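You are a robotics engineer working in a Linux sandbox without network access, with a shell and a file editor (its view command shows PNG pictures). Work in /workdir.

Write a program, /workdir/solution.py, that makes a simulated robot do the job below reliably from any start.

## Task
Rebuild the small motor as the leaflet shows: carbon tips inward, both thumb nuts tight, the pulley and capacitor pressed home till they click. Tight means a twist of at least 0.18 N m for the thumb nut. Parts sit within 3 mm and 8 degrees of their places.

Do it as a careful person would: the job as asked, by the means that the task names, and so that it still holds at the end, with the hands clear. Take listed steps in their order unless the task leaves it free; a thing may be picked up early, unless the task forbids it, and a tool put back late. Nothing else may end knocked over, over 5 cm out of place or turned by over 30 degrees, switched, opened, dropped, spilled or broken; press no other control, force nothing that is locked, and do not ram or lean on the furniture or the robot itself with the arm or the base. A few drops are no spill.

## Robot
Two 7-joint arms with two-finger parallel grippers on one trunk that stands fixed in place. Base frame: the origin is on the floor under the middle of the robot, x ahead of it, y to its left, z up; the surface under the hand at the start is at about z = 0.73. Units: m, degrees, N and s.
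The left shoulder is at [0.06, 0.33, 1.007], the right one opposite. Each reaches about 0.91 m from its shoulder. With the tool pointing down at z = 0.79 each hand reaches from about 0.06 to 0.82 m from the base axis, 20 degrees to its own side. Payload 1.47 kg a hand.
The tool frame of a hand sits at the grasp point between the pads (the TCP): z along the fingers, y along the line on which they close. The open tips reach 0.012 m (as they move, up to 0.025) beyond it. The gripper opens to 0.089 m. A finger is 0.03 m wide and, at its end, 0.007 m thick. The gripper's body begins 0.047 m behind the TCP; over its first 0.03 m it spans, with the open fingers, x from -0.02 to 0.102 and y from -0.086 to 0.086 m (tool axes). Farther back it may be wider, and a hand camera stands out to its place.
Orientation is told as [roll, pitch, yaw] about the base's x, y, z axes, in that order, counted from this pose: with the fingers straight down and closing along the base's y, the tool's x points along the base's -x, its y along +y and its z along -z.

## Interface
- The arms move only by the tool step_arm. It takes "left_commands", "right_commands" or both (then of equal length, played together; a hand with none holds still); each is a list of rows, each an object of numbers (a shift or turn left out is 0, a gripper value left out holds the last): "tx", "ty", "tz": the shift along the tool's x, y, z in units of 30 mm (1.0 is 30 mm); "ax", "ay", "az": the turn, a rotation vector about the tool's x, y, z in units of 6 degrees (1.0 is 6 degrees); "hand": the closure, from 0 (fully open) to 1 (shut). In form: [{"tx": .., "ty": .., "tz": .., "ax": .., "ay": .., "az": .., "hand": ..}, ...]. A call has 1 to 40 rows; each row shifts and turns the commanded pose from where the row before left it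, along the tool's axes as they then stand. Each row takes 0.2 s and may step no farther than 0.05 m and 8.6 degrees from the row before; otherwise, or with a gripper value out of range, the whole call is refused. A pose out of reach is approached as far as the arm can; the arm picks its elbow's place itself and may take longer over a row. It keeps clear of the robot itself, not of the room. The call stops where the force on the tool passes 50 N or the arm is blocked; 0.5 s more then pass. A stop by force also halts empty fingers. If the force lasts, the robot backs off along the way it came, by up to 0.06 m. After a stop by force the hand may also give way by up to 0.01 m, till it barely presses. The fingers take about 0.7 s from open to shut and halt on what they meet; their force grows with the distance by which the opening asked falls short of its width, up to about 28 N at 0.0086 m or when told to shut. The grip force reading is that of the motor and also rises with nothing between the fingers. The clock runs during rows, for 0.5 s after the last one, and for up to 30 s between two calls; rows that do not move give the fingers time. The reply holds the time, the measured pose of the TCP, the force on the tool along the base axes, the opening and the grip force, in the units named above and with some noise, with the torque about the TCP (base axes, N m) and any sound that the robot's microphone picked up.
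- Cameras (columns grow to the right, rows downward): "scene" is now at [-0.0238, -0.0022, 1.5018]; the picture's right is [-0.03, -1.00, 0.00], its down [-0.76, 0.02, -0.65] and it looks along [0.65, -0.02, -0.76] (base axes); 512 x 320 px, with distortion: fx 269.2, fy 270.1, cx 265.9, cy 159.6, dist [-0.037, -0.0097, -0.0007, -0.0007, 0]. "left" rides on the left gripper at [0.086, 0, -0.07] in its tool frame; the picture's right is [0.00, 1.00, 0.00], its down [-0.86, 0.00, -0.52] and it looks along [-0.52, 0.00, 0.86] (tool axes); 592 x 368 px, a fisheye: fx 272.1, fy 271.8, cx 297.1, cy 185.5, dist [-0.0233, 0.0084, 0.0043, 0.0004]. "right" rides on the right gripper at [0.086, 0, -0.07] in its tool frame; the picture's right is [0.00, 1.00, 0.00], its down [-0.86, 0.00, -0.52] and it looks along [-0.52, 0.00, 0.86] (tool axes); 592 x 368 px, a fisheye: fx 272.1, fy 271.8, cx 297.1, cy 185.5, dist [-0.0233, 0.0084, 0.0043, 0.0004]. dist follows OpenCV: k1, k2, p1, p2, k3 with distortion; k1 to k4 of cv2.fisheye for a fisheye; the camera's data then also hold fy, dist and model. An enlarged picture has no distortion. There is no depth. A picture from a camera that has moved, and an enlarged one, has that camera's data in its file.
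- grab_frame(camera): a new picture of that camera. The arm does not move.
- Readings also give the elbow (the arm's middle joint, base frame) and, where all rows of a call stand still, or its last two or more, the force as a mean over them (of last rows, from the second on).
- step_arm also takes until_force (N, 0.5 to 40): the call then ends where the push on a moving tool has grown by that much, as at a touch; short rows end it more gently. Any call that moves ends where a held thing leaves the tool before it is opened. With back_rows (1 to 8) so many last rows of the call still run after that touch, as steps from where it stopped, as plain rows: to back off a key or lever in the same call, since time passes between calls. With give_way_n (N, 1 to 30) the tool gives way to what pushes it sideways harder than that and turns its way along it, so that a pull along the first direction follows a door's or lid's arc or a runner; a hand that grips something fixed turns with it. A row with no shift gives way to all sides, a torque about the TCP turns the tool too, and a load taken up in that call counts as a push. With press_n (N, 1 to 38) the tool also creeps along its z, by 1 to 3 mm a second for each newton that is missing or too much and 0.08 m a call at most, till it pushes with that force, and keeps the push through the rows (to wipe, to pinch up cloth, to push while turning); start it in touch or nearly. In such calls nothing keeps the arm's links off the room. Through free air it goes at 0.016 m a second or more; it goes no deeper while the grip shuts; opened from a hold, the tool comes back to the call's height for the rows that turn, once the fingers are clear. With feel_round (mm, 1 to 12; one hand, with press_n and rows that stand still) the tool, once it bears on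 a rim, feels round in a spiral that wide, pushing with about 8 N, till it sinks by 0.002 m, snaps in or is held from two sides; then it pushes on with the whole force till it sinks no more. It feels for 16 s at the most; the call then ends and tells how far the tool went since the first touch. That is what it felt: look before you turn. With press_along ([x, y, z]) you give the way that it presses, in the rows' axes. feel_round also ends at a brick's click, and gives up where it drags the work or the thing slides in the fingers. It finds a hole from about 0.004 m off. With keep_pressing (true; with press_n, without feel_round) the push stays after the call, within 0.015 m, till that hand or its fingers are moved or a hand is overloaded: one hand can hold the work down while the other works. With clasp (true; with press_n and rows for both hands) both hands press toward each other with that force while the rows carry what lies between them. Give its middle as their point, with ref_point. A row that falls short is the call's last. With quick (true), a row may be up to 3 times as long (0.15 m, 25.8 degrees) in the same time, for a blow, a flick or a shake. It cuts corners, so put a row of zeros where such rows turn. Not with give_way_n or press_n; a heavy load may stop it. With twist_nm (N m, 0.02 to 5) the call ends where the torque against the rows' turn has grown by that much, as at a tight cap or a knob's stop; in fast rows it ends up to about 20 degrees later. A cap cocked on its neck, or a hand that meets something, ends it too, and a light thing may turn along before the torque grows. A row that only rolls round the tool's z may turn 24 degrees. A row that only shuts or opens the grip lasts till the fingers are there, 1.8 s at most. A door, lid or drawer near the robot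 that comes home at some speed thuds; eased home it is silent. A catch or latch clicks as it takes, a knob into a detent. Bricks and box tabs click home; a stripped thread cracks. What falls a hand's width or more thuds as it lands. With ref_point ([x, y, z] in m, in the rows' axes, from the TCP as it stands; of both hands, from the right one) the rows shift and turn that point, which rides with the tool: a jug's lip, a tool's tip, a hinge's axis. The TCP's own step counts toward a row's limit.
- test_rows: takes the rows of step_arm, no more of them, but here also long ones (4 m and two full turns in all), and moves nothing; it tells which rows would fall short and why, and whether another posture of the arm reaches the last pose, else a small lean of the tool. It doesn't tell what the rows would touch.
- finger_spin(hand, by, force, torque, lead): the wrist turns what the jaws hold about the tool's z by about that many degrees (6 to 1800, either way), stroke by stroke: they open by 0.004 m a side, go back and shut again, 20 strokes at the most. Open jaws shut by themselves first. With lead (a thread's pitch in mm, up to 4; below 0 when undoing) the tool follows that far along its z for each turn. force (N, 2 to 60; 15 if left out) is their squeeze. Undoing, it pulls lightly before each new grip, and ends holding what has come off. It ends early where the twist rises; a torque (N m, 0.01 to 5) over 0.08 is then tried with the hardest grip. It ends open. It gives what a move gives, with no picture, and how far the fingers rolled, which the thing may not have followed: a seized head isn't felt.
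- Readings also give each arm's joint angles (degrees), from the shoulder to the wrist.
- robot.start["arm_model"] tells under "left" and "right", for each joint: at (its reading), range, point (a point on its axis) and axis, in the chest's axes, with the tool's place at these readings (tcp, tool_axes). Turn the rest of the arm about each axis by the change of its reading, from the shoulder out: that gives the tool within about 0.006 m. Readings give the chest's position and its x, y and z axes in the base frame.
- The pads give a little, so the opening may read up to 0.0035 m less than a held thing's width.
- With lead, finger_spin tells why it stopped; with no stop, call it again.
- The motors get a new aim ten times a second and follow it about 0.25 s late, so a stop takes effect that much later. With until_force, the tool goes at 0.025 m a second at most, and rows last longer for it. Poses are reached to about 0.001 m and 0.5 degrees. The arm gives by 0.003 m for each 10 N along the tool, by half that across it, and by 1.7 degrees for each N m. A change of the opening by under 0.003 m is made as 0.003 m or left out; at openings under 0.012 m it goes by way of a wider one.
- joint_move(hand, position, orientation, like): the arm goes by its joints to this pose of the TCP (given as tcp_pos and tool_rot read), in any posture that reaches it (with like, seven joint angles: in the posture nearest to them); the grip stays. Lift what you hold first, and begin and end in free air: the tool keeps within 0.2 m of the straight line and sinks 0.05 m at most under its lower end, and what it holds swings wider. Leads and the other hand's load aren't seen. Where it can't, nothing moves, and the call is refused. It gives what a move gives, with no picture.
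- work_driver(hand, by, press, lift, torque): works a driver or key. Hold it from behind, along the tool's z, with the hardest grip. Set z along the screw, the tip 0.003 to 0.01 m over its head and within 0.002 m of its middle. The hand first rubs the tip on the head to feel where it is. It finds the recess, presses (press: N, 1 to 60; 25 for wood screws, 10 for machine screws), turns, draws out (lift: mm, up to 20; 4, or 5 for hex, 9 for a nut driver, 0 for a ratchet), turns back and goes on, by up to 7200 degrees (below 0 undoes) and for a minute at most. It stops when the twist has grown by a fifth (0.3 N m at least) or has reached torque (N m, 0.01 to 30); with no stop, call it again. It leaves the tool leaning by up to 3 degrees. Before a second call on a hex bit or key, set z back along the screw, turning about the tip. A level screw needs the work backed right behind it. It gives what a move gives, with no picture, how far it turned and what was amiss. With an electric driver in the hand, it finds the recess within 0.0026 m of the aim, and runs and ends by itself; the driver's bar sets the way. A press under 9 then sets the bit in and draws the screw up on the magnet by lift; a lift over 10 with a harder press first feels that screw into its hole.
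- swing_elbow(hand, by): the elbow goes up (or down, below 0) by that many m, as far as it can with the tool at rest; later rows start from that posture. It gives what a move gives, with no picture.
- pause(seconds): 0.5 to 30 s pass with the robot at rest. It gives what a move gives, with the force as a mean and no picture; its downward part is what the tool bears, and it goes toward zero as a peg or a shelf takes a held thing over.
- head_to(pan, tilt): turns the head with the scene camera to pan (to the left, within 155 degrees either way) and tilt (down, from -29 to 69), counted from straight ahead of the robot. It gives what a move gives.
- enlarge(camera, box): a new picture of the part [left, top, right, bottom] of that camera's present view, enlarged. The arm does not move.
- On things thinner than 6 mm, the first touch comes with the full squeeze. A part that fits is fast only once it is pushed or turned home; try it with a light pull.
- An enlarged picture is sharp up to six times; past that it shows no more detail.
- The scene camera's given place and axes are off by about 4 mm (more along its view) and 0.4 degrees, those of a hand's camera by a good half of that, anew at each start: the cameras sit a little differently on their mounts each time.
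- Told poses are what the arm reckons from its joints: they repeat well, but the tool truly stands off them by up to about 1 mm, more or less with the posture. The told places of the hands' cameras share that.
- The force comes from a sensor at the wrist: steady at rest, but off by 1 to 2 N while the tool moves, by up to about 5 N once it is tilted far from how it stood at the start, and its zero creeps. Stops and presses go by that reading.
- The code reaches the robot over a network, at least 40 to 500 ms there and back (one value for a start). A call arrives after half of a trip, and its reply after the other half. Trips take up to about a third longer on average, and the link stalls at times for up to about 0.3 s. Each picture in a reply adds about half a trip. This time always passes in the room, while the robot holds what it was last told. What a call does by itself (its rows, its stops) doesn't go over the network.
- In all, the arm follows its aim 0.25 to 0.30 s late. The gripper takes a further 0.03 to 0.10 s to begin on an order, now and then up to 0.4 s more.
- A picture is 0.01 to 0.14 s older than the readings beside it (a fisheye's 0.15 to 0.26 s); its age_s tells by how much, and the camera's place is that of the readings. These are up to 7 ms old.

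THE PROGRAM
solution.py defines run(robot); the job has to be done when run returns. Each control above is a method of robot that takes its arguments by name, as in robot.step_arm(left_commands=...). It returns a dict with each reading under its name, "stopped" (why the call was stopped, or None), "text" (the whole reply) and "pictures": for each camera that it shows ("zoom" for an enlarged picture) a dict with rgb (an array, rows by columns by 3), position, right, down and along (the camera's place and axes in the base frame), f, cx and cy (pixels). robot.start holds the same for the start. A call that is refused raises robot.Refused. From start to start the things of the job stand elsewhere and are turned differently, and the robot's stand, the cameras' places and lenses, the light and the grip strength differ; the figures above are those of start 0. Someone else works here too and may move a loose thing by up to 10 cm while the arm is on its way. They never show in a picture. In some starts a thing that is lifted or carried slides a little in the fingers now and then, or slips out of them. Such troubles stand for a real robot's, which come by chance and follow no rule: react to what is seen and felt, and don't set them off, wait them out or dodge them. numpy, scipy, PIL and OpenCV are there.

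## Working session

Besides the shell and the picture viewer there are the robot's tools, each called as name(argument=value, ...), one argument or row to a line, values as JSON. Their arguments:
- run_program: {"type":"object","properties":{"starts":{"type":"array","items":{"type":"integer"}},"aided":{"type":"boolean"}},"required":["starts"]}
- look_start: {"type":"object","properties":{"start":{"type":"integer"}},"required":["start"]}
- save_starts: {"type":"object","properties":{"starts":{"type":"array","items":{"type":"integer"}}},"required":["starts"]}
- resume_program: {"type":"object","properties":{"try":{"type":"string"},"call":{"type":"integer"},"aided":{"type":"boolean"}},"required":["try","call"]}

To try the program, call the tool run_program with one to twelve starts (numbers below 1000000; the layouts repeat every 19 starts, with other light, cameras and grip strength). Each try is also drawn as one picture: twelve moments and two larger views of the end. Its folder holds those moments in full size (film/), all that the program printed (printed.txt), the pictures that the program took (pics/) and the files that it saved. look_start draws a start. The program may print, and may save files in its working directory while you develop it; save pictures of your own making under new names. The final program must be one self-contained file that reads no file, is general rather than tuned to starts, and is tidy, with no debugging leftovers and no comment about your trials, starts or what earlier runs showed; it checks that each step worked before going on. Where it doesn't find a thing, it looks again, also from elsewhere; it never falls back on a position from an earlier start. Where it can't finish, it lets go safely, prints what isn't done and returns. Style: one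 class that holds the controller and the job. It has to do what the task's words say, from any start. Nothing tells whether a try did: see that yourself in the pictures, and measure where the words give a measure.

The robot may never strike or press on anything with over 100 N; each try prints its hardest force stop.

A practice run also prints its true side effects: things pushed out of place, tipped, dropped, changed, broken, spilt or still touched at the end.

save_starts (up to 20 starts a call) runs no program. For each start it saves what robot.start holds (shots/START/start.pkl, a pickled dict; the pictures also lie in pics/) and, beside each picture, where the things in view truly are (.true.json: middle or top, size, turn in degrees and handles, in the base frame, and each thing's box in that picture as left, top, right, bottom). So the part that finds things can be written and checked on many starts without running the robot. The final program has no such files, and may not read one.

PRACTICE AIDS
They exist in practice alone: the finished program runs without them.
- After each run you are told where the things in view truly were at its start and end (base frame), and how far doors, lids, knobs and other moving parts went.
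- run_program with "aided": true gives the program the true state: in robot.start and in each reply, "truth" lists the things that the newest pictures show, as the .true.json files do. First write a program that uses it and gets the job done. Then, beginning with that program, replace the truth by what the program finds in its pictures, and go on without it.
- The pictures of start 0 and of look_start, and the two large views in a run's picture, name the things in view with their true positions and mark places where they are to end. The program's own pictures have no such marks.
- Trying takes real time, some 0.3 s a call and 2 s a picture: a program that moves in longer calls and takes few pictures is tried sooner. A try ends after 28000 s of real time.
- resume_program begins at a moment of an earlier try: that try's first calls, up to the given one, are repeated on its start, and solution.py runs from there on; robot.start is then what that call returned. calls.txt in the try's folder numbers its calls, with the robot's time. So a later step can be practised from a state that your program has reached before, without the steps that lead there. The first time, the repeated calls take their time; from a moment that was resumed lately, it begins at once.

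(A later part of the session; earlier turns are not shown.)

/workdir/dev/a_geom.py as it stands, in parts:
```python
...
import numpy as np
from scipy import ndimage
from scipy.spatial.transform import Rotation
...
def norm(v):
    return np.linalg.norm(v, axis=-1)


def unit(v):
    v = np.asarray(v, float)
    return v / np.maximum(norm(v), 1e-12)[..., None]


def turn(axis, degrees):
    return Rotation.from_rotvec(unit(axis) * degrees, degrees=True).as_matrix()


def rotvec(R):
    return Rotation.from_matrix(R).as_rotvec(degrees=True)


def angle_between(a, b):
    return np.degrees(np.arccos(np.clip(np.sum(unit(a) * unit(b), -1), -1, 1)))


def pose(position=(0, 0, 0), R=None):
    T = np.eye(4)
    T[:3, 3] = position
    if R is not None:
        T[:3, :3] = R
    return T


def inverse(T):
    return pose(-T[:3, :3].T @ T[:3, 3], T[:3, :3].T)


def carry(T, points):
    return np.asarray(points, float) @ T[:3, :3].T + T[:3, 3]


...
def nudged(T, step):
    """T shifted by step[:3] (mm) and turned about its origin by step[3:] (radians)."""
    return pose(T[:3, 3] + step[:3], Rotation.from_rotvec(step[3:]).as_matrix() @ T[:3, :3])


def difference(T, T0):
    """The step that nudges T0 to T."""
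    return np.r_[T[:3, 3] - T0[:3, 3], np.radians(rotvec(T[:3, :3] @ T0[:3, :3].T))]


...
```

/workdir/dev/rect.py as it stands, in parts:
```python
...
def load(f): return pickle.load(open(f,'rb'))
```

View /tmp/m.png

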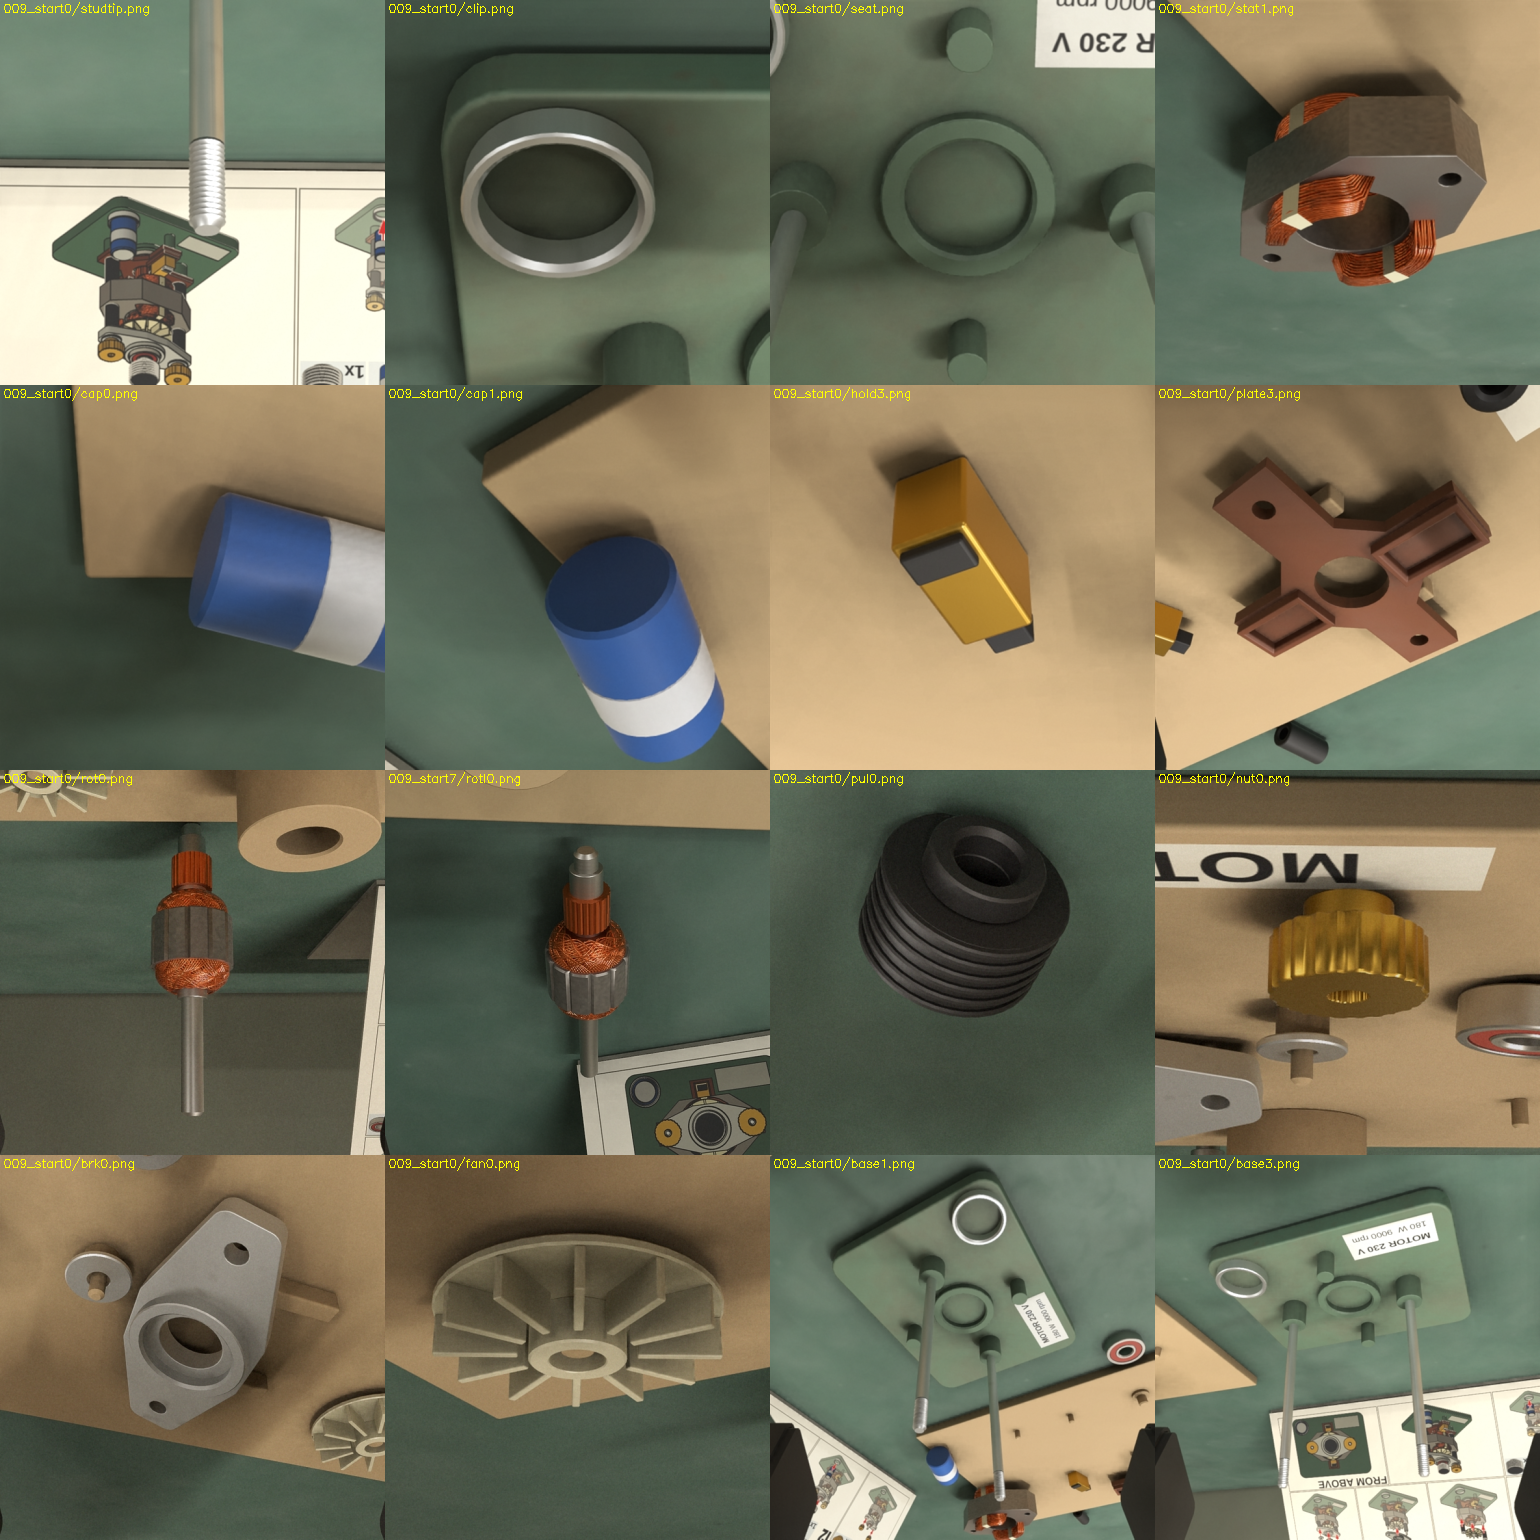

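View /tmp/m2.png

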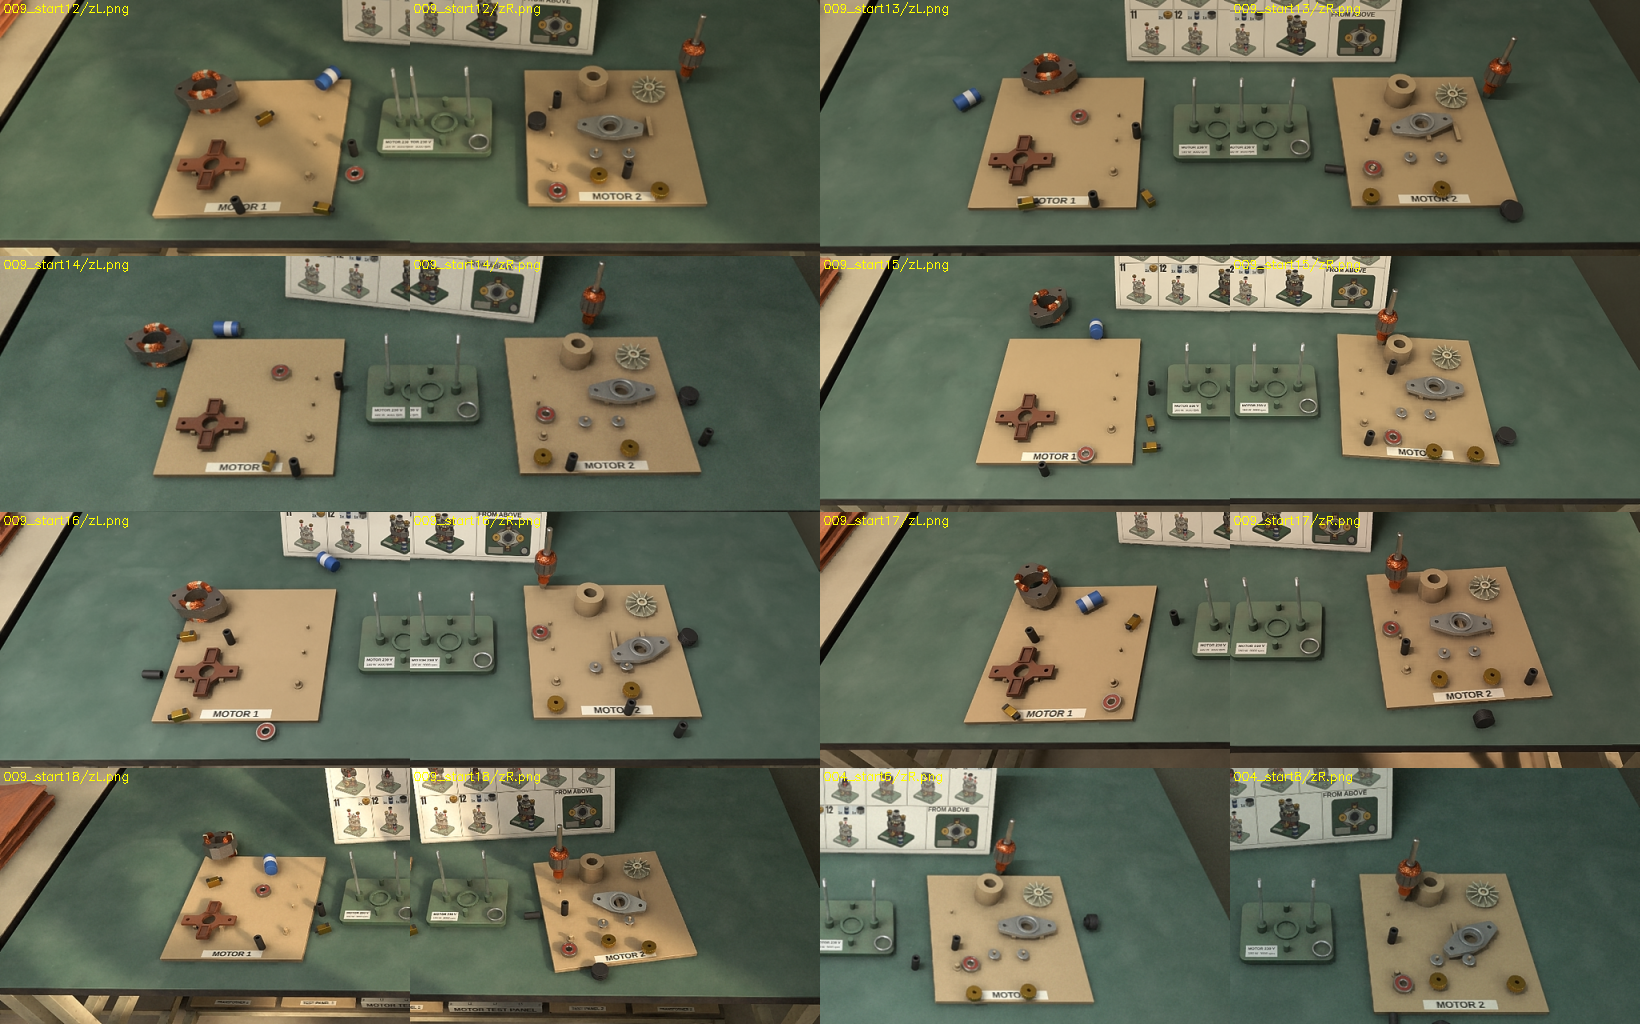

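```bash
cd /workdir
cat > dev/b_shapes.py <<'EOF'
# ---------------------------------------------------------------- shapes
# A shape is a list of features: convex solids, edges that show in pictures, and painted surface points.

def circle_points(r, at=(0, 0), n=16, start=0.0, end=360.0):
    a = np.radians(start + (end - start) * (np.arange(n) + 0.5) / n)
    return np.c_[np.cos(a), np.sin(a)] * r + at


def rectangle(x0, x1, y0, y1):
    return np.array([[x0, y0], [x1, y0], [x1, y1], [x0, y1]], float)


def quartered(corners):
    """The outline of which these corners are the first quadrant."""
    q = np.array(corners, float)
    return np.vstack([q, q[::-1] * [-1, 1], -q, q[::-1] * [1, -1]])


def at_height(points, z):
    return np.c_[points, np.full(len(points), float(z))]


def line(p, q):
    p, q = np.array(p, float), np.array(q, float)
    n = int(np.clip(norm(q - p) / 1.7 + 0.37, 2, 16))
    return [("edge", p + (q - p) * ((np.arange(n) + 0.7) / (n + 0.4))[:, None], np.tile(unit(q - p), (n, 1)))]


def rim(r, z, at=(0, 0), start=0.0, end=360.0):
    n = int(np.clip(r * 3.7, 14, 56) * (end - start) / 360 + 1.37)
    ring = circle_points(1.0, n=n, start=start, end=end)
    return [("edge", at_height(ring * r + at, z), at_height(ring[:, ::-1] * [-1, 1], 0))]


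def contour(polygon, z):
    return sum((line([*p, z], [*q, z]) for p, q in zip(polygon, np.roll(polygon, -1, 0))), [])


def uprights(corners, z0, z1):
    return sum((line([*p, z0], [*p, z1]) for p in corners), [])


def flanks(r, z0, z1, at=(0, 0)):
    """The two outlines of a cylinder, which depend on where it is seen from."""
    return [("flank", np.array([*at, r, z0, z1], float))]


def solid(polygon, z0, z1, paint=None, lid=None):
    return [("solid", np.array(polygon, float), z0, z1, paint, lid or paint)]


def patch(points, z, paint, normal=1):
    return [("patch", at_height(points, z), np.tile(Z * normal, (len(points), 1)), paint)]


def block(polygon, z0, z1, paint):
    return solid(polygon, z0, z1, paint) + contour(polygon, z0) + contour(polygon, z1) + uprights(polygon, z0, z1)


def cylinder(r, z0, z1, paint, at=(0, 0), lid=None):
    body = solid(circle_points(r, at, 16 if r > 8 else 8), z0, z1, paint, lid)
    return body + rim(r, z0, at) + rim(r, z1, at) + flanks(r, z0, z1, at)


def prism_planes(polygon, z0, z1):
    """Outward normals and offsets of a convex prism, repeated up to 18 planes."""
    middle = polygon.mean(0)
    side = np.roll(polygon, -1, 0) - polygon
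    normals = unit(side[:, ::-1] * [1, -1])
    normals *= np.sign(np.sum(normals * (polygon - middle), 1))[:, None]
    planes = np.vstack([np.c_[normals, np.zeros(len(side)), np.sum(normals * polygon, 1)], [0, 0, 1, z1], [0, 0, -1, -z0]])
    return planes[np.arange(18) % len(planes)]


def prism_skin(polygon, z0, z1, step):
    """Points on a convex prism, their normals, and whether they lie on its upper face."""
    planes = prism_planes(polygon, z0, z1)
    points, normals = [], []
    heights = np.linspace(z0, z1, int((z1 - z0) / step + 0.99) + 1)
    for p, q, plane in zip(polygon, np.roll(polygon, -1, 0), planes):
        n = int(norm(q - p) / step + 0.99)
        for z in heights:
            points.append(at_height(p + (q - p) * (np.arange(n) / n)[:, None], z))
            normals.append(np.tile(plane[:3], (n, 1)))
    low, high = polygon.min(0), polygon.max(0)
    grid = np.array(list(itertools.product(*(np.arange(a + step / 2, b, step) for a, b in zip(low, high))))).reshape(-1, 2)
    grid = grid[(grid @ planes[:len(polygon), :2].T - planes[:len(polygon), 3]).max(1) < -0.5]
    for z, sign in ((z0, -1), (z1, 1)):
        points.append(at_height(grid, z))
        normals.append(np.tile(Z * sign, (len(grid), 1)))
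    return np.vstack(points), np.vstack(normals)


def depth_in(planes, points):
    """How deep each point lies in each solid; below zero it is outside by at least that much."""
    return -(points @ planes[..., :3].reshape(-1, 3).T - planes[..., 3].ravel()).reshape(len(points), -1, 18).max(2)


def planes_at(T, planes):
    normals = planes[..., :3] @ T[:3, :3].T
    return np.concatenate([normals, (planes[..., 3] + normals @ T[:3, 3])[..., None]], -1)


def hidden(points, eye, planes, slack=0.2):
    """Whether the line from each point to the eye passes through one of the solids."""
    if not len(planes) or not len(points):
        return np.zeros(len(points), bool)
    flat = planes.reshape(-1, 4).astype(np.float32)
    start = points.astype(np.float32) @ flat[:, :3].T - flat[:, 3] + slack
    rate = eye.astype(np.float32) @ flat[:, :3].T - flat[:, 3] + slack - start
    rate[np.abs(rate) < 1e-6] = 1e-6
    crossing = -start / rate
    shape = (len(points), len(planes), 18)
    enters = np.where(rate < 0, crossing, 0).reshape(shape).max(2)
    leaves = np.where(rate > 0, crossing, 1).reshape(shape).min(2)
    return (enters < leaves).any(1)


def build(features, step=3.0, **traits):
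    of = lambda kind: [f[1:] for f in features if f[0] == kind]
    planes = np.array([prism_planes(*s[:3]) for s in of("solid")])
    skin, painted = [], [(p, n, np.full(len(p), PAINTS.index(paint))) for p, n, paint in of("patch")]
    for polygon, z0, z1, paint, lid in of("solid"):
        points, normals = prism_skin(polygon, z0, z1, step)
        outside = depth_in(planes, points + 0.3 * normals).max(1) < 0
        skin.append(points[outside])
        upper = normals[:, 2] > 0.5
        inner = (normals[:, 2] != 0) | ((points[:, 2] > z0) & (points[:, 2] < z1))
        for mask, colour in ((~upper, paint), (upper, lid)):
            if colour in PAINTS:
                keep = mask & outside & inner
                painted.append((points[keep], normals[keep], np.full(keep.sum(), PAINTS.index(colour))))
    skin = np.vstack(skin)
    middle = (skin.min(0) + skin.max(0)) / 2
    stack = lambda rows, k, width: np.concatenate([r[k] for r in rows]) if rows else np.zeros((0, width))
    return SimpleNamespace(
        planes=planes, skin=skin, middle=middle, radius=norm(skin - middle).max(),
        edges=stack(of("edge"), 0, 3), tangents=stack(of("edge"), 1, 3), flanks=[f[0] for f in of("flank")],
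        spots=stack(painted, 0, 3), spot_normals=stack(painted, 1, 3), paints=stack(painted, 2, 0), **traits)


def outline(shape, eye):
    """Edge points and their tangents, with the cylinders' flanks as they show from the eye (shape's frame)."""
    points, tangents = [shape.edges], [shape.tangents]
    for x, y, r, z0, z1 in shape.flanks:
        towards = eye[:2] - (x, y)
        spread = np.arccos(min(r / max(norm(towards), 1e-6), 1.0))
        for a in np.arctan2(towards[1], towards[0]) + np.array([-spread, spread]):
            foot = x + r * np.cos(a), y + r * np.sin(a)
            _, along, direction = line([*foot, z0], [*foot, z1])[0]
            points.append(along)
            tangents.append(direction)
    return np.vstack(points), np.vstack(tangents)
EOF
cat > dev/models_p.py <<'EOF'
PAINTS=("green","wood","paper","black","grey","steel","brass","copper","red","brown","blue","cream","iron")
def base(th=12,hx=75,hy=60,cr=10,lx0=-66,lx1=-16,ly0=-54,ly1=-32,cx=56.5,cy=-42,co=15.5,ci=12.5,ch=6,so=21,si=15.3,sh=4,br=8,bh=15,py=41,pr=5,sx=40,sr=3,t0=108,t1=124,t2=125,tr=2):
    f=solid(quartered([(hx,hy-cr*0.6),(hx-cr*0.6,hy)]),-th,0,"green")
    for z in (0,-th):
        for s in (1,-1): f+=line((-hx+cr,s*hy,z),(hx-cr,s*hy,z))+line((s*hx,-hy+cr,z),(s*hx,hy-cr,z))
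    for k,(a,b) in enumerate(((1,1),(-1,1),(-1,-1),(1,-1))): f+=rim(cr,0,(a*(hx-cr),b*(hy-cr)),90*k,90*k+90)
    f+=contour(rectangle(lx0,lx1,ly0,ly1),0)
    f+=cylinder(co,0,ch,None,(cx,cy))+rim(ci,ch,(cx,cy))+cylinder(so,0,sh,None)+rim(si,sh)
    for s in (1,-1):
        at=(s*sx,0)
        f+=cylinder(br,0,bh,None,at)+cylinder(pr,0,bh,None,(0,s*py))+solid(circle_points(sr,at,8),bh,t1)+flanks(sr,bh,60,at)+flanks(sr,60,t0,at)+flanks(sr,t0,t1,at)+rim(sr,t0,at)+rim(tr,t2,at)
    return f
def bearing(r=15,h=9,s1=12.4,s0=7.7,b=5.2):
    f=cylinder(r,0,h,"steel",lid="none")
    for z in (0,h): f+=rim(s1,z)+rim(s0,z)+rim(b,z)
    return f
def plate(L=50,W=46,a=11,c=21,h=5,hr=3.4,sx=40,cr=12.2,px=9.3,p0=15,p1=46,ph=9,ix=7.5,i0=17,i1=44):
    o=quartered([(L,a),(c,a),(a,c),(a,W)])
    f=solid(rectangle(-L,L,-a,a),0,h,"brown")+solid(rectangle(-a,a,-W,W),0,h,"brown")+solid(quartered([(c,a),(a,c)]),0,h,"brown")
    f+=contour(o,0)+contour(o,h)+rim(cr,h)+rim(hr,h,(sx,0))+rim(hr,h,(-sx,0))
    for s in (1,-1): f+=solid(rectangle(-px,px,s*p0,s*p1),h,ph,"brown")+contour(rectangle(-px,px,s*p0,s*p1),ph)+contour(rectangle(-ix,ix,s*i0,s*i1),ph)
    return f
def holder(w=6,l=12,h=15.5,tw=3.5,tl=18,t0=4,t1=12,cw=5,c0=-11.5,c1=-5.5,ch=17):
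    return block(rectangle(-w,w,-l,l),0,h,"brass")+block(rectangle(-tw,tw,l,tl),t0,t1,"black")+solid(rectangle(-cw,cw,c0,c1),h,ch,"black")+contour(rectangle(-cw,cw,c0,c1),ch)
def sleeve(r=7,h=30,b=4.4):
    return cylinder(r,0,h,"black")+rim(b,0)+rim(b,h)
def stator(L=48,a=9,c=24,W=29,h=30,br=20,hr=3.4,sx=40,ch=8,c0=21,c1=29,ca=48,tw=3.7):
    f=block(quartered([(L,a),(c,W)]),0,h,"iron")
    for z in (0,h):
        f+=rim(br,z)+rim(hr,z,(sx,0))+rim(hr,z,(-sx,0))
    for s in (90,270):
        for z0,z1,z in ((h,h+ch,h+ch),(-ch,0,-ch)):
            for k in (-1,0,1):
                a0,a1=s+(k-0.5)*ca*2/3,s+(k+0.5)*ca*2/3
                f+=solid([(r*np.cos(np.radians(t)),r*np.sin(np.radians(t))) for r,t in ((c0,a0),(c1,a0),(c1,a1),(c0,a1))],z0,z1,"copper")
            f+=rim(c1,z,start=s-ca*0.7,end=s+ca*0.7)+rim(c0,z,start=s-ca*0.7,end=s+ca*0.7)
    return f
def rotor(r0=5,z1=9,r1=7,z2=19,r2=10,z3=35,z4=49,r4=19,z5=75,z6=88,H=141,rc=16):
    return cylinder(r0,0,z1,"steel")+cylinder(r1,z1,z2,"steel")+cylinder(r2,z2,z3,"copper")+solid(circle_points(rc),z3+5,z4,"copper")+cylinder(r4,z4,z5,"iron")+solid(circle_points(rc),z5,z6-5,"copper")+solid(circle_points(r0,n=8),z6-5,H,"steel")+flanks(r0,z6,115)+flanks(r0,115,H-1)+rim(r0-1,H)
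def fan(r=27,t=1.5,hr=9,h=11,b=5.3,bh=10):
    f=cylinder(r,0,t,"cream")+cylinder(hr,t,h,"cream")+rim(b,h)
    return f
def bracket(L=51,a=8,c=11,W=22,h=8,sx=40,hr=3.4,ro=20,ri=16.3,H=13,cr=11):
    o=quartered([(L,a),(c,W)])
    return solid(o,0,h,"grey")+contour(o,0)+contour(o,h)+rim(hr,h,(sx,0))+rim(hr,h,(-sx,0))+cylinder(ro,h,H,"grey")+rim(ri,H)
def washer(r=10,h=2,b=3.5):
    return cylinder(r,0,h,"steel")+rim(b,0)+rim(b,h)
def nut(r=12.7,z=6,h=16,c=8,b=3.4):
    return cylinder(c,0,z,"brass")+cylinder(r,z,h,"brass")+rim(b,h)+rim(b,0)
def capacitor(r=12,h=38,b0=17,b1=28,lr=11):
    return cylinder(r,0,h,"blue")+rim(r,b0)+rim(r,b1)+rim(lr,h)
def pulley(r=15,z=5,h=21,c=9,b=6):
    return cylinder(c,0,z,"black")+cylinder(r,z,h,"black")+rim(b,0)
EOF
cat > dev/c_vision.py <<'EOF'
# ---------------------------------------------------------------- pictures

def read_view(picture, mount=np.eye(4)):
    """A pinhole view; mount is the correction to the camera's told place."""
    axes = Rotation.from_matrix(np.c_[picture["right"], picture["down"], picture["along"]]).as_matrix()
    told = pose(np.array(picture["position"]) * 1000, axes)
    return SimpleNamespace(told=told, T=told @ mount, f=picture["f"], centre=np.array([picture["cx"], picture["cy"]]),
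                           rgb=np.asarray(picture["rgb"], np.float32), blurred={}, blockers=np.zeros((0, 18, 4)))


def project(view, points):
    """Pixels and depths of points."""
    local = (np.asarray(points, float) - view.T[:3, 3]) @ view.T[:3, :3]
    depth = np.maximum(local[..., 2], 1e-3)
    return view.centre + view.f * local[..., :2] / depth[..., None], depth


def ray(view, pixels):
    flat = (np.asarray(pixels, float) - view.centre) / view.f
    return unit(np.concatenate([flat, np.ones(flat.shape[:-1] + (1,))], -1) @ view.T[:3, :3].T)


def on_level(view, pixels, z):
    rays = ray(view, pixels)
    return view.T[:3, 3] + rays * ((z - view.T[2, 3]) / np.minimum(rays[..., 2:], -1e-3))


def in_frame(view, pixels, border=2):
    height, width = view.rgb.shape[:2]
    return (pixels >= border).all(-1) & (pixels < (width - 1 - border, height - 1 - border)).all(-1)


def blurred(view, sigma):
    sigma = 0.7 * 1.5 ** max(0, round(np.log(sigma / 0.7) / np.log(1.5)))
    if sigma not in view.blurred:
        view.blurred[sigma] = cv2.GaussianBlur(view.rgb, (0, 0), sigma)
    return view.blurred[sigma]


def sample(image, pixels):
    flat = pixels.reshape(len(pixels), -1, 2).astype(np.float32)
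    values = cv2.remap(image, flat, None, cv2.INTER_LINEAR, borderMode=cv2.BORDER_REPLICATE)
    return values.reshape(pixels.shape[:-1] + image.shape[2:])


def image_normals(view, points, tangents):
    """Unit normals of the edges in the picture, and how little each edge is foreshortened."""
    pixels, depth = project(view, points)
    along = project(view, points + 0.1 * tangents)[0] - pixels
    return unit(along[:, ::-1] * [1, -1]), norm(along) * depth / (0.1 * view.f)


def seen_edges(shape, T, view):
    """The shape's edge points and tangents (own frame), and which of them the view should show."""
    eye = carry(inverse(T), view.T[:3, 3])
    points, tangents = outline(shape, eye)
    world = carry(T, points)
    shown = in_frame(view, project(view, world)[0]) & (image_normals(view, world, tangents @ T[:3, :3].T)[1] > 0.25)
    shown[shown] = ~hidden(points[shown], eye, shape.planes)
    shown[shown] = ~hidden(world[shown], view.T[:3, 3], view.blockers)
    return points, tangents, shown


def find_edges(view, pixels, normals, reach):
    """For each pixel, the offset along its normal to the best edge within reach, and that edge's strength (0 to 1)."""
    step = max(0.7, reach / 7)
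    offsets = step * np.arange(-int(reach / step) - 2, int(reach / step) + 3)
    along = normals[:, ::-1] * [1, -1]
    lines = pixels[:, None, None] + offsets[:, None, None] * normals[:, None, None]
    strips = sample(blurred(view, step), lines + step * np.array([-3, -1.5, 0, 1.5, 3])[:, None] * along[:, None, None])
    profile = strips.mean(2)
    slope = norm(profile[:, 2:] - profile[:, :-2])
    unevenness = norm(strips[:, 1:-1, 3:].mean(2) - strips[:, 1:-1, :2].mean(2))
    contrast = np.maximum(slope - 0.3 * unevenness, 0) / (norm(profile[:, 1:-1]) + 60)
    peak = (slope[:, 1:-1] > slope[:, :-2]) & (slope[:, 1:-1] >= slope[:, 2:])
    strength = peak * np.clip((contrast[:, 1:-1] - 0.015) / 0.06, 0, 1)
    merit = strength * contrast[:, 1:-1] ** 0.35 * np.exp(-1.5 * (offsets[2:-2] / reach) ** 2)
    best, rows = merit.argmax(1), np.arange(len(pixels))
    before, top, after = (slope[rows, best + k] for k in range(3))
    fraction = np.clip(0.5 * (after - before) / np.maximum(2 * top - before - after, 1e-6), -0.5, 0.5)
    return offsets[2:-2][best] + fraction * step, strength[rows, best]


def pixel_rates(view, world, normals, origin):
    """How far each edge pixel moves along its normal for a shift (mm) or a turn about origin (radians)."""
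    pixels, depth = project(view, world)
    flat = (pixels - view.centre) / view.f
    by_shift = (np.c_[normals, -np.sum(normals * flat, 1)] * (view.f / depth)[:, None]) @ view.T[:3, :3].T
    return np.c_[by_shift, np.cross(world - origin, by_shift)]


def belief(shift, tilt, spin=None):
    """The information of a pose known to within these spreads (mm, degrees)."""
    spreads = np.r_[np.broadcast_to(shift, 3), np.radians([tilt, tilt, tilt if spin is None else spin])]
    return np.diag(spreads ** -2.0)


def fit_pose(shape, T, views, reaches=(3.0, 1.5, 0.8, 0.5), prior=None, anchor=None):
    """Pull the shape's edges onto those in the views; reaches are the search widths (mm), round by round."""
    prior = belief(10, 20) if prior is None else prior
    anchor = T if anchor is None else anchor
    information, support = prior, []
    for reach in reaches:
        seen = [(view, *seen_edges(shape, T, view)) for view in views]
        for _ in range(3):
            rates, offsets, weights, widths, support = [], [], [], [], []
            for view, points, tangents, shown in seen:
                if shown.sum() < 8:
                    support.append(0.0)
                    continue
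                world = carry(T, points[shown])
                pixels, depth = project(view, world)
                normals = image_normals(view, world, tangents[shown] @ T[:3, :3].T)[0]
                scale = view.f / np.median(depth)
                width = max(2.2, reach * scale)
                offset, strength = find_edges(view, pixels, normals, width)
                support.append(np.mean(np.minimum(2 * strength, 1) * (np.abs(offset) < max(1.1, 0.35 * scale))))
                rates.append(pixel_rates(view, world, normals, T[:3, 3]))
                offsets.append(offset)
                weights.append(strength * min(1.0, 60 / shown.sum()))
                widths.append(np.full(len(offset), width))
            if not rates:
                return SimpleNamespace(T=T, support=0.0, supports=support, information=prior)
            J, r, w, width = np.vstack(rates), *(np.concatenate(a) for a in (offsets, weights, widths))
            step = np.zeros(6)
            for _ in range(3):
                robust = w / (1 + ((r - J @ step) / (0.3 * width)) ** 2) ** 2 / (0.25 * width) ** 2
                information = J.T @ (J * robust[:, None]) + prior
                step = np.linalg.solve(information, J.T @ (robust * r) - prior @ difference(T, anchor))
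            T = nudged(T, step)
    return SimpleNamespace(T=T, support=float(np.mean(support)), supports=support, information=information)
EOF
cat > dev/dv.py <<'EOF'
import pickle,sys,inspect,time,glob,os,json
def ld(*fs):
    g=globals()
    for f in fs: exec(compile(open('/workdir/dev/'+f+'.py').read(),f,'exec'),g)
def V(f,mount=None):
    p=pickle.load(open(f if f.endswith('.pkl') else '/workdir/runs/'+f+'.pkl','rb')); v=read_view(p) if mount is None else read_view(p,mount); v.pic=p; return v
def draw(v,items,crop=None,size=None,pad=1.15):
    im=(255*(v.rgb/255)**0.8).astype('u1')[:,:,::-1].copy()
    k=1.0;o=np.zeros(2)
    if crop is not None:
        sh,T=items[crop][:2]; c,d=project(v,carry(T,sh.middle)); r=sh.radius*pad*v.f/d
        size=size or 400; k=size/(2*r); o=c-r
        im=cv2.warpAffine(im,np.array([[k,0,-k*o[0]],[0,k,-k*o[1]]]),(size,size),flags=cv2.INTER_CUBIC)
    for it in items:
        sh,T=it[:2]
        p,t,s=seen_edges(sh,T,v); uv=(project(v,carry(T,p[s]))[0]-o)*k
        for a in uv: cv2.circle(im,(int(a[0]*16),int(a[1]*16)),int(16*(1 if crop is not None else 0.5)),it[2] if len(it)>2 else (255,0,255),-1,cv2.LINE_AA,4)
    return im
def sheet(ims,cols,out='/tmp/m.png',labels=None):
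    h=max(i.shape[0] for i in ims); w=max(i.shape[1] for i in ims); M=np.zeros((-(-len(ims)//cols)*h,cols*w,3),'u1')
    for k,i in enumerate(ims):
        y,x=k//cols*h,k%cols*w; M[y:y+i.shape[0],x:x+i.shape[1]]=i
        if labels: cv2.putText(M,str(labels[k]),(x+3,y+12),0,0.42,(0,255,255),1)
    cv2.imwrite(out,M)
EOF
cat > dev/dims.py <<'EOF'
exec(open('/workdir/dev/dv.py').read()); ld('a_geom','b_shapes','models_p','c_vision')
def edges_only(fs):
    of=lambda k:[f[1:] for f in fs if f[0]==k]
    return SimpleNamespace(edges=np.vstack([e[0] for e in of('edge')]),tangents=np.vstack([e[1] for e in of('edge')]),flanks=[f[0] for f in of('flank')])
def fit_dims(fn,views,Ts,fixed=(),reaches=(1.5,1,0.7,0.5,0.4,0.4),P=None,tie=None):
    P0={k:float(v.default) for k,v in inspect.signature(fn).parameters.items()}; P0.update(P or {}); P=dict(P0)
    keys=[k for k in P if k not in fixed]; n=len(keys)
    for reach in reaches:
        sh=build(fn(**P),step=8); alt=[edges_only(fn(**{**P,k:P[k]+1e-4})) for k in keys]
        for it in range(2):
            N=n+6*len(views); H=np.eye(N)*1e-3; g=np.zeros(N)
            H[:n,:n]+=np.eye(n)*1.0; g[:n]+=np.array([P0[k]-P[k] for k in keys])
            if it: sh=build(fn(**P),step=8); alt=[edges_only(fn(**{**P,k:P[k]+1e-4})) for k in keys]
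            for i,(v,T) in enumerate(zip(views,Ts)):
                p,t,s=seen_edges(sh,T,v); eye=carry(inverse(T),v.T[:3,3]); w=carry(T,p[s]); uv,d=project(v,w)
                nr=image_normals(v,w,t[s]@T[:3,:3].T)[0]; width=max(2.2,reach*v.f/np.median(d))
                r,st=find_edges(v,uv,nr,width); J=np.zeros((len(r),N)); Jp=pixel_rates(v,w,nr,T[:3,3]); J[:,n+6*i:n+6*i+6]=Jp
                for j,a in enumerate(alt):
                    q=outline(a,eye)[0]
                    if len(q)==len(p): J[:,j]=np.sum(Jp[:,:3]*(((q-p)[s]/1e-4)@T[:3,:3].T),1)
                wt=st/(1+(r/(0.4*width))**2)**2/(0.3*width)**2
                H+=J.T@(J*wt[:,None]); g+=J.T@(wt*r)
                if i:
                    B=tie if tie is not None else belief(0.3,0.15); a=slice(n,n+6); b=slice(n+6*i,n+6*i+6); e=difference(T,Ts[0])
                    H[a,a]+=B;H[b,b]+=B;H[a,b]-=B;H[b,a]-=B; g[b]-=B@e; g[a]+=B@e
            H[n:,n:]+=np.kron(np.eye(len(views)),belief(3,3))
            x=np.linalg.solve(H,g)
            for j,k in enumerate(keys): P[k]+=x[j]
            Ts=[nudged(T,x[n+6*i:n+6*i+6]) for i,T in enumerate(Ts)]
    return P,Ts
def fmt(P): return ','.join('%s=%.2f'%kv for kv in P.items())
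EOF
cat > /tmp/a.py <<'EOF'
exec(open('/workdir/dev/dims.py').read())
names=['005_start0/'+n for n in ('b_top','b_front','b_front2','b_side')]+['009_start0/'+n for n in ('base0','base1','base2','base3')]
views=[V(n) for n in names]; sh=build(base(),step=8)
T0=pose([606,1,742],turn(Z,-90)); t=time.time()
Ts=[fit_pose(sh,T0,[v],(5,3,2,1)).T for v in views]; print(time.time()-t)
P,Ts=fit_dims(base,views,Ts,fixed=('sx',),tie=belief(5,2))
print(fmt(P))
for T in Ts: print(np.round(T[:3,3],1),np.round(rotvec(T[:3,:3]@T0[:3,:3].T),2))
sh=build(base(**P),step=8)
sheet([draw(v,[(sh,T)]) for v,T in list(zip(views,Ts))[2::2]],3)
pickle.dump((names,Ts),open('/tmp/base_T.pkl','wb'))
EOF
python3 /tmp/a.py
```

```text
1.2898890972137451
th=11.51,hx=74.39,hy=59.53,cr=12.32,lx0=-65.06,lx1=-14.94,ly0=-53.85,ly1=-31.69,cx=55.92,cy=-41.97,co=15.36,ci=12.76,ch=6.05,so=20.66,si=15.45,sh=4.00,br=7.93,bh=15.74,py=41.04,pr=4.87,sx=40.00,sr=2.98,t0=107.03,t1=124.00,t2=124.52,tr=1.92
[605.8   1.2 743. ] [-0.07  0.1  -0.09]
[606.3   0.8 743.1] [-0.01  0.34 -0.21]
[607.5   1.2 743.4] [-0.04  0.13 -0.11]
[ 6.070e+02 -4.000e-01  7.441e+02] [ 0.1   0.11 -0.12]
[606.4   1.  743.8] [-0.04  0.29 -0.12]
[6.049e+02 7.000e-01 7.435e+02] [-0.23  0.26 -0.16]
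[ 6.041e+02 -6.000e-01  7.437e+02] [-0.12  0.05 -0.1 ]
[606.4   1.4 743.3] [ 0.1   0.37 -0.1 ]
```

View /tmp/m.png

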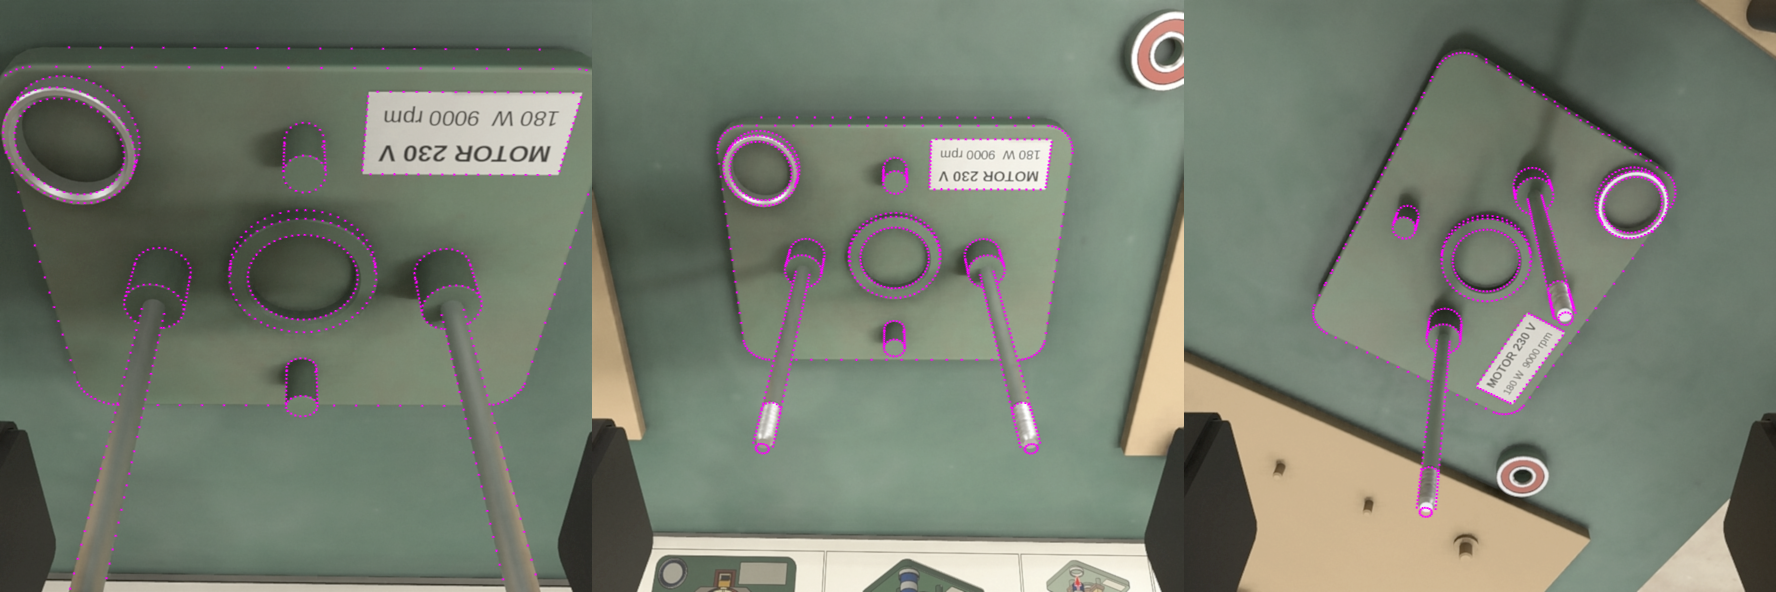

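```bash
cd /workdir; sed -i 's/^from scipy import ndimage/from scipy import ndimage, optimize/' dev/a_geom.py; cat >> dev/c_vision.py <<'EOF'


def calibrate(views, fits):
    """The camera's mount correction and the pose of one fixed thing, from its fits in several views."""
    whiteners = [np.linalg.cholesky(np.linalg.inv(np.linalg.inv(fit.information) + np.linalg.inv(belief(0.25, 0.08)))).T
                 for fit in fits]

    def misfit(x):
        mount, T = nudged(np.eye(4), x[:6]), nudged(fits[0].T, x[6:])
        errors = [W @ difference(view.told @ mount @ inverse(view.T) @ fit.T, T) for view, fit, W in zip(views, fits, whiteners)]
        return np.concatenate(errors + [np.sqrt(belief(2.5, 0.3)) @ x[:6]])

    x = optimize.least_squares(misfit, np.zeros(12), loss="soft_l1", x_scale=np.tile([1, 1, 1, 0.003, 0.003, 0.003], 2)).x
    return nudged(np.eye(4), x[:6]), nudged(fits[0].T, x[6:])
EOF
sed -i 's/^def base(.*/def base(th=11.7,hx=74.45,hy=59.5,cr=12.3,lx0=-65.05,lx1=-14.95,ly0=-53.9,ly1=-31.75,cx=56,cy=-42,co=15.4,ci=12.75,ch=6,so=20.7,si=15.45,sh=4,br=7.95,bh=15.8,py=41,pr=4.9,sx=40,sr=3,t0=107,t1=123.6,t2=124.6,tr=1.9):/' dev/models_p.py
cat > /tmp/a.py <<'EOF'
exec(open('/workdir/dev/dims.py').read())
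np.set_printoptions(suppress=True,precision=2,linewidth=160)
names,Ts=pickle.load(open('/tmp/base_T.pkl','rb')); views=[V(n) for n in names]; sh=build(base(),step=8)
fits=[fit_pose(sh,T,[v],(1,0.6,0.5)) for v,T in zip(views,Ts)]
M,Tb=calibrate(views,fits); print(difference(M,np.eye(4))*[1,1,1,57.3,57.3,57.3],Tb[:3,3],rotvec(Tb[:3,:3]))
for v,f in zip(views,fits): print(difference(v.told@M@inverse(v.T)@f.T,Tb)*[1,1,1,57.3,57.3,57.3],round(f.support,2),np.sqrt(np.diag(np.linalg.inv(f.information)))[:3])
pickle.dump(M,open('dev/M0.pkl','wb'))
a='005_start0/';b='009_start0/'
def R(y): return turn(Z,y)
jobs=[(bearing,[a+'bear_top',a+'bear_o'],pose([518,108,730]),()),
(plate,[a+'plate_top',a+'plate_obl',b+'plate3'],pose([540,320,747],R(-90)),()),
(holder,[a+'hold_top',a+'hold_o1',b+'hold3'],pose([617-0.8,294-3,739],R(-164+180)),()),
(sleeve,[a+'slv_top',a+'slv_o'],pose([469,279,739]),()),
(stator,[a+'stat_top',a+'stat_o1',b+'stat0',b+'stat1',b+'stat2'],pose([721,290,747],R(-169)),()),
]
ims=[];res={}
for fn,ns,T,fx in jobs:
    vs=[V(n,M) for n in ns]; sh=build(fn()); T=fit_pose(sh,T,vs,(3,2,1.5,1),belief(2,2)).T
    P,Ts=fit_dims(fn,vs,[T]*len(vs),fx); sh=build(fn(**P)); print(fn.__name__,fmt(P),Ts[0][:3,3],angle_between(Ts[0][:3,2],Z))
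    ims+=[draw(v,[(sh,T)],0,390,1.0) for v,T in list(zip(vs,Ts))[-3:]]
sheet(ims[:2]+ims[8:10]+ims[2:8]+ims[10:],4)
EOF
python3 /tmp/a.py
```

```text
[-1.43 -1.4  -0.59 -0.17  0.01  0.  ] [605.69  -0.35 743.32] [ -0.07   0.05 -90.12]
[-0.28  0.13  0.1  -0.02 -0.12  0.03] 0.76 [0.09 0.09 0.36]
[ 0.08 -0.21 -0.41  0.02  0.1  -0.07] 0.78 [0.22 0.09 0.28]
[ 0.94  0.14 -0.12 -0.02 -0.12  0.02] 0.78 [0.09 0.04 0.12]
[-0.13 -0.3   0.64 -0.   -0.06 -0.  ] 0.8 [0.1  0.27 0.46]
[ 0.15  0.03  0.51 -0.01  0.02  0.01] 0.78 [0.14 0.06 0.27]
[ 0.09 -0.15 -0.1  -0.09  0.11 -0.03] 0.8 [0.11 0.19 0.27]
[-0.04 -0.07  0.55  0.06  0.04  0.03] 0.74 [0.1  0.12 0.33]
[-0.2   0.61 -0.38  0.06  0.16  0.03] 0.8 [0.22 0.1  0.17]
bearing r=14.72,h=8.52,s1=12.58,s0=7.50,b=5.24 [518.72 108.8  728.3 ] 1.85886887425036
plate L=50.01,W=45.97,a=11.03,c=21.99,h=4.82,hr=3.39,sx=39.99,cr=12.45,px=9.34,p0=15.16,p1=45.49,ph=8.73,ix=7.40,i0=16.74,i1=43.81 [540.14 320.39 746.2 ] 0.2180835918396344
holder w=5.78,l=11.93,h=15.13,tw=3.48,tl=18.43,t0=3.09,t1=12.66,cw=4.94,c0=-11.07,c1=-5.48,ch=16.88 [618.85 291.06 736.91] 0.6470635570674089
sleeve r=6.98,h=29.19,b=4.49 [469.48 278.56 738.44] 0.44843276776229735
stator L=47.81,a=8.97,c=23.86,W=29.04,h=28.70,br=19.96,hr=3.39,sx=39.82,ch=8.38,c0=21.17,c1=29.21,ca=48.00,tw=3.70 [721.73 289.49 744.4 ] 0.45958945275926033
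```

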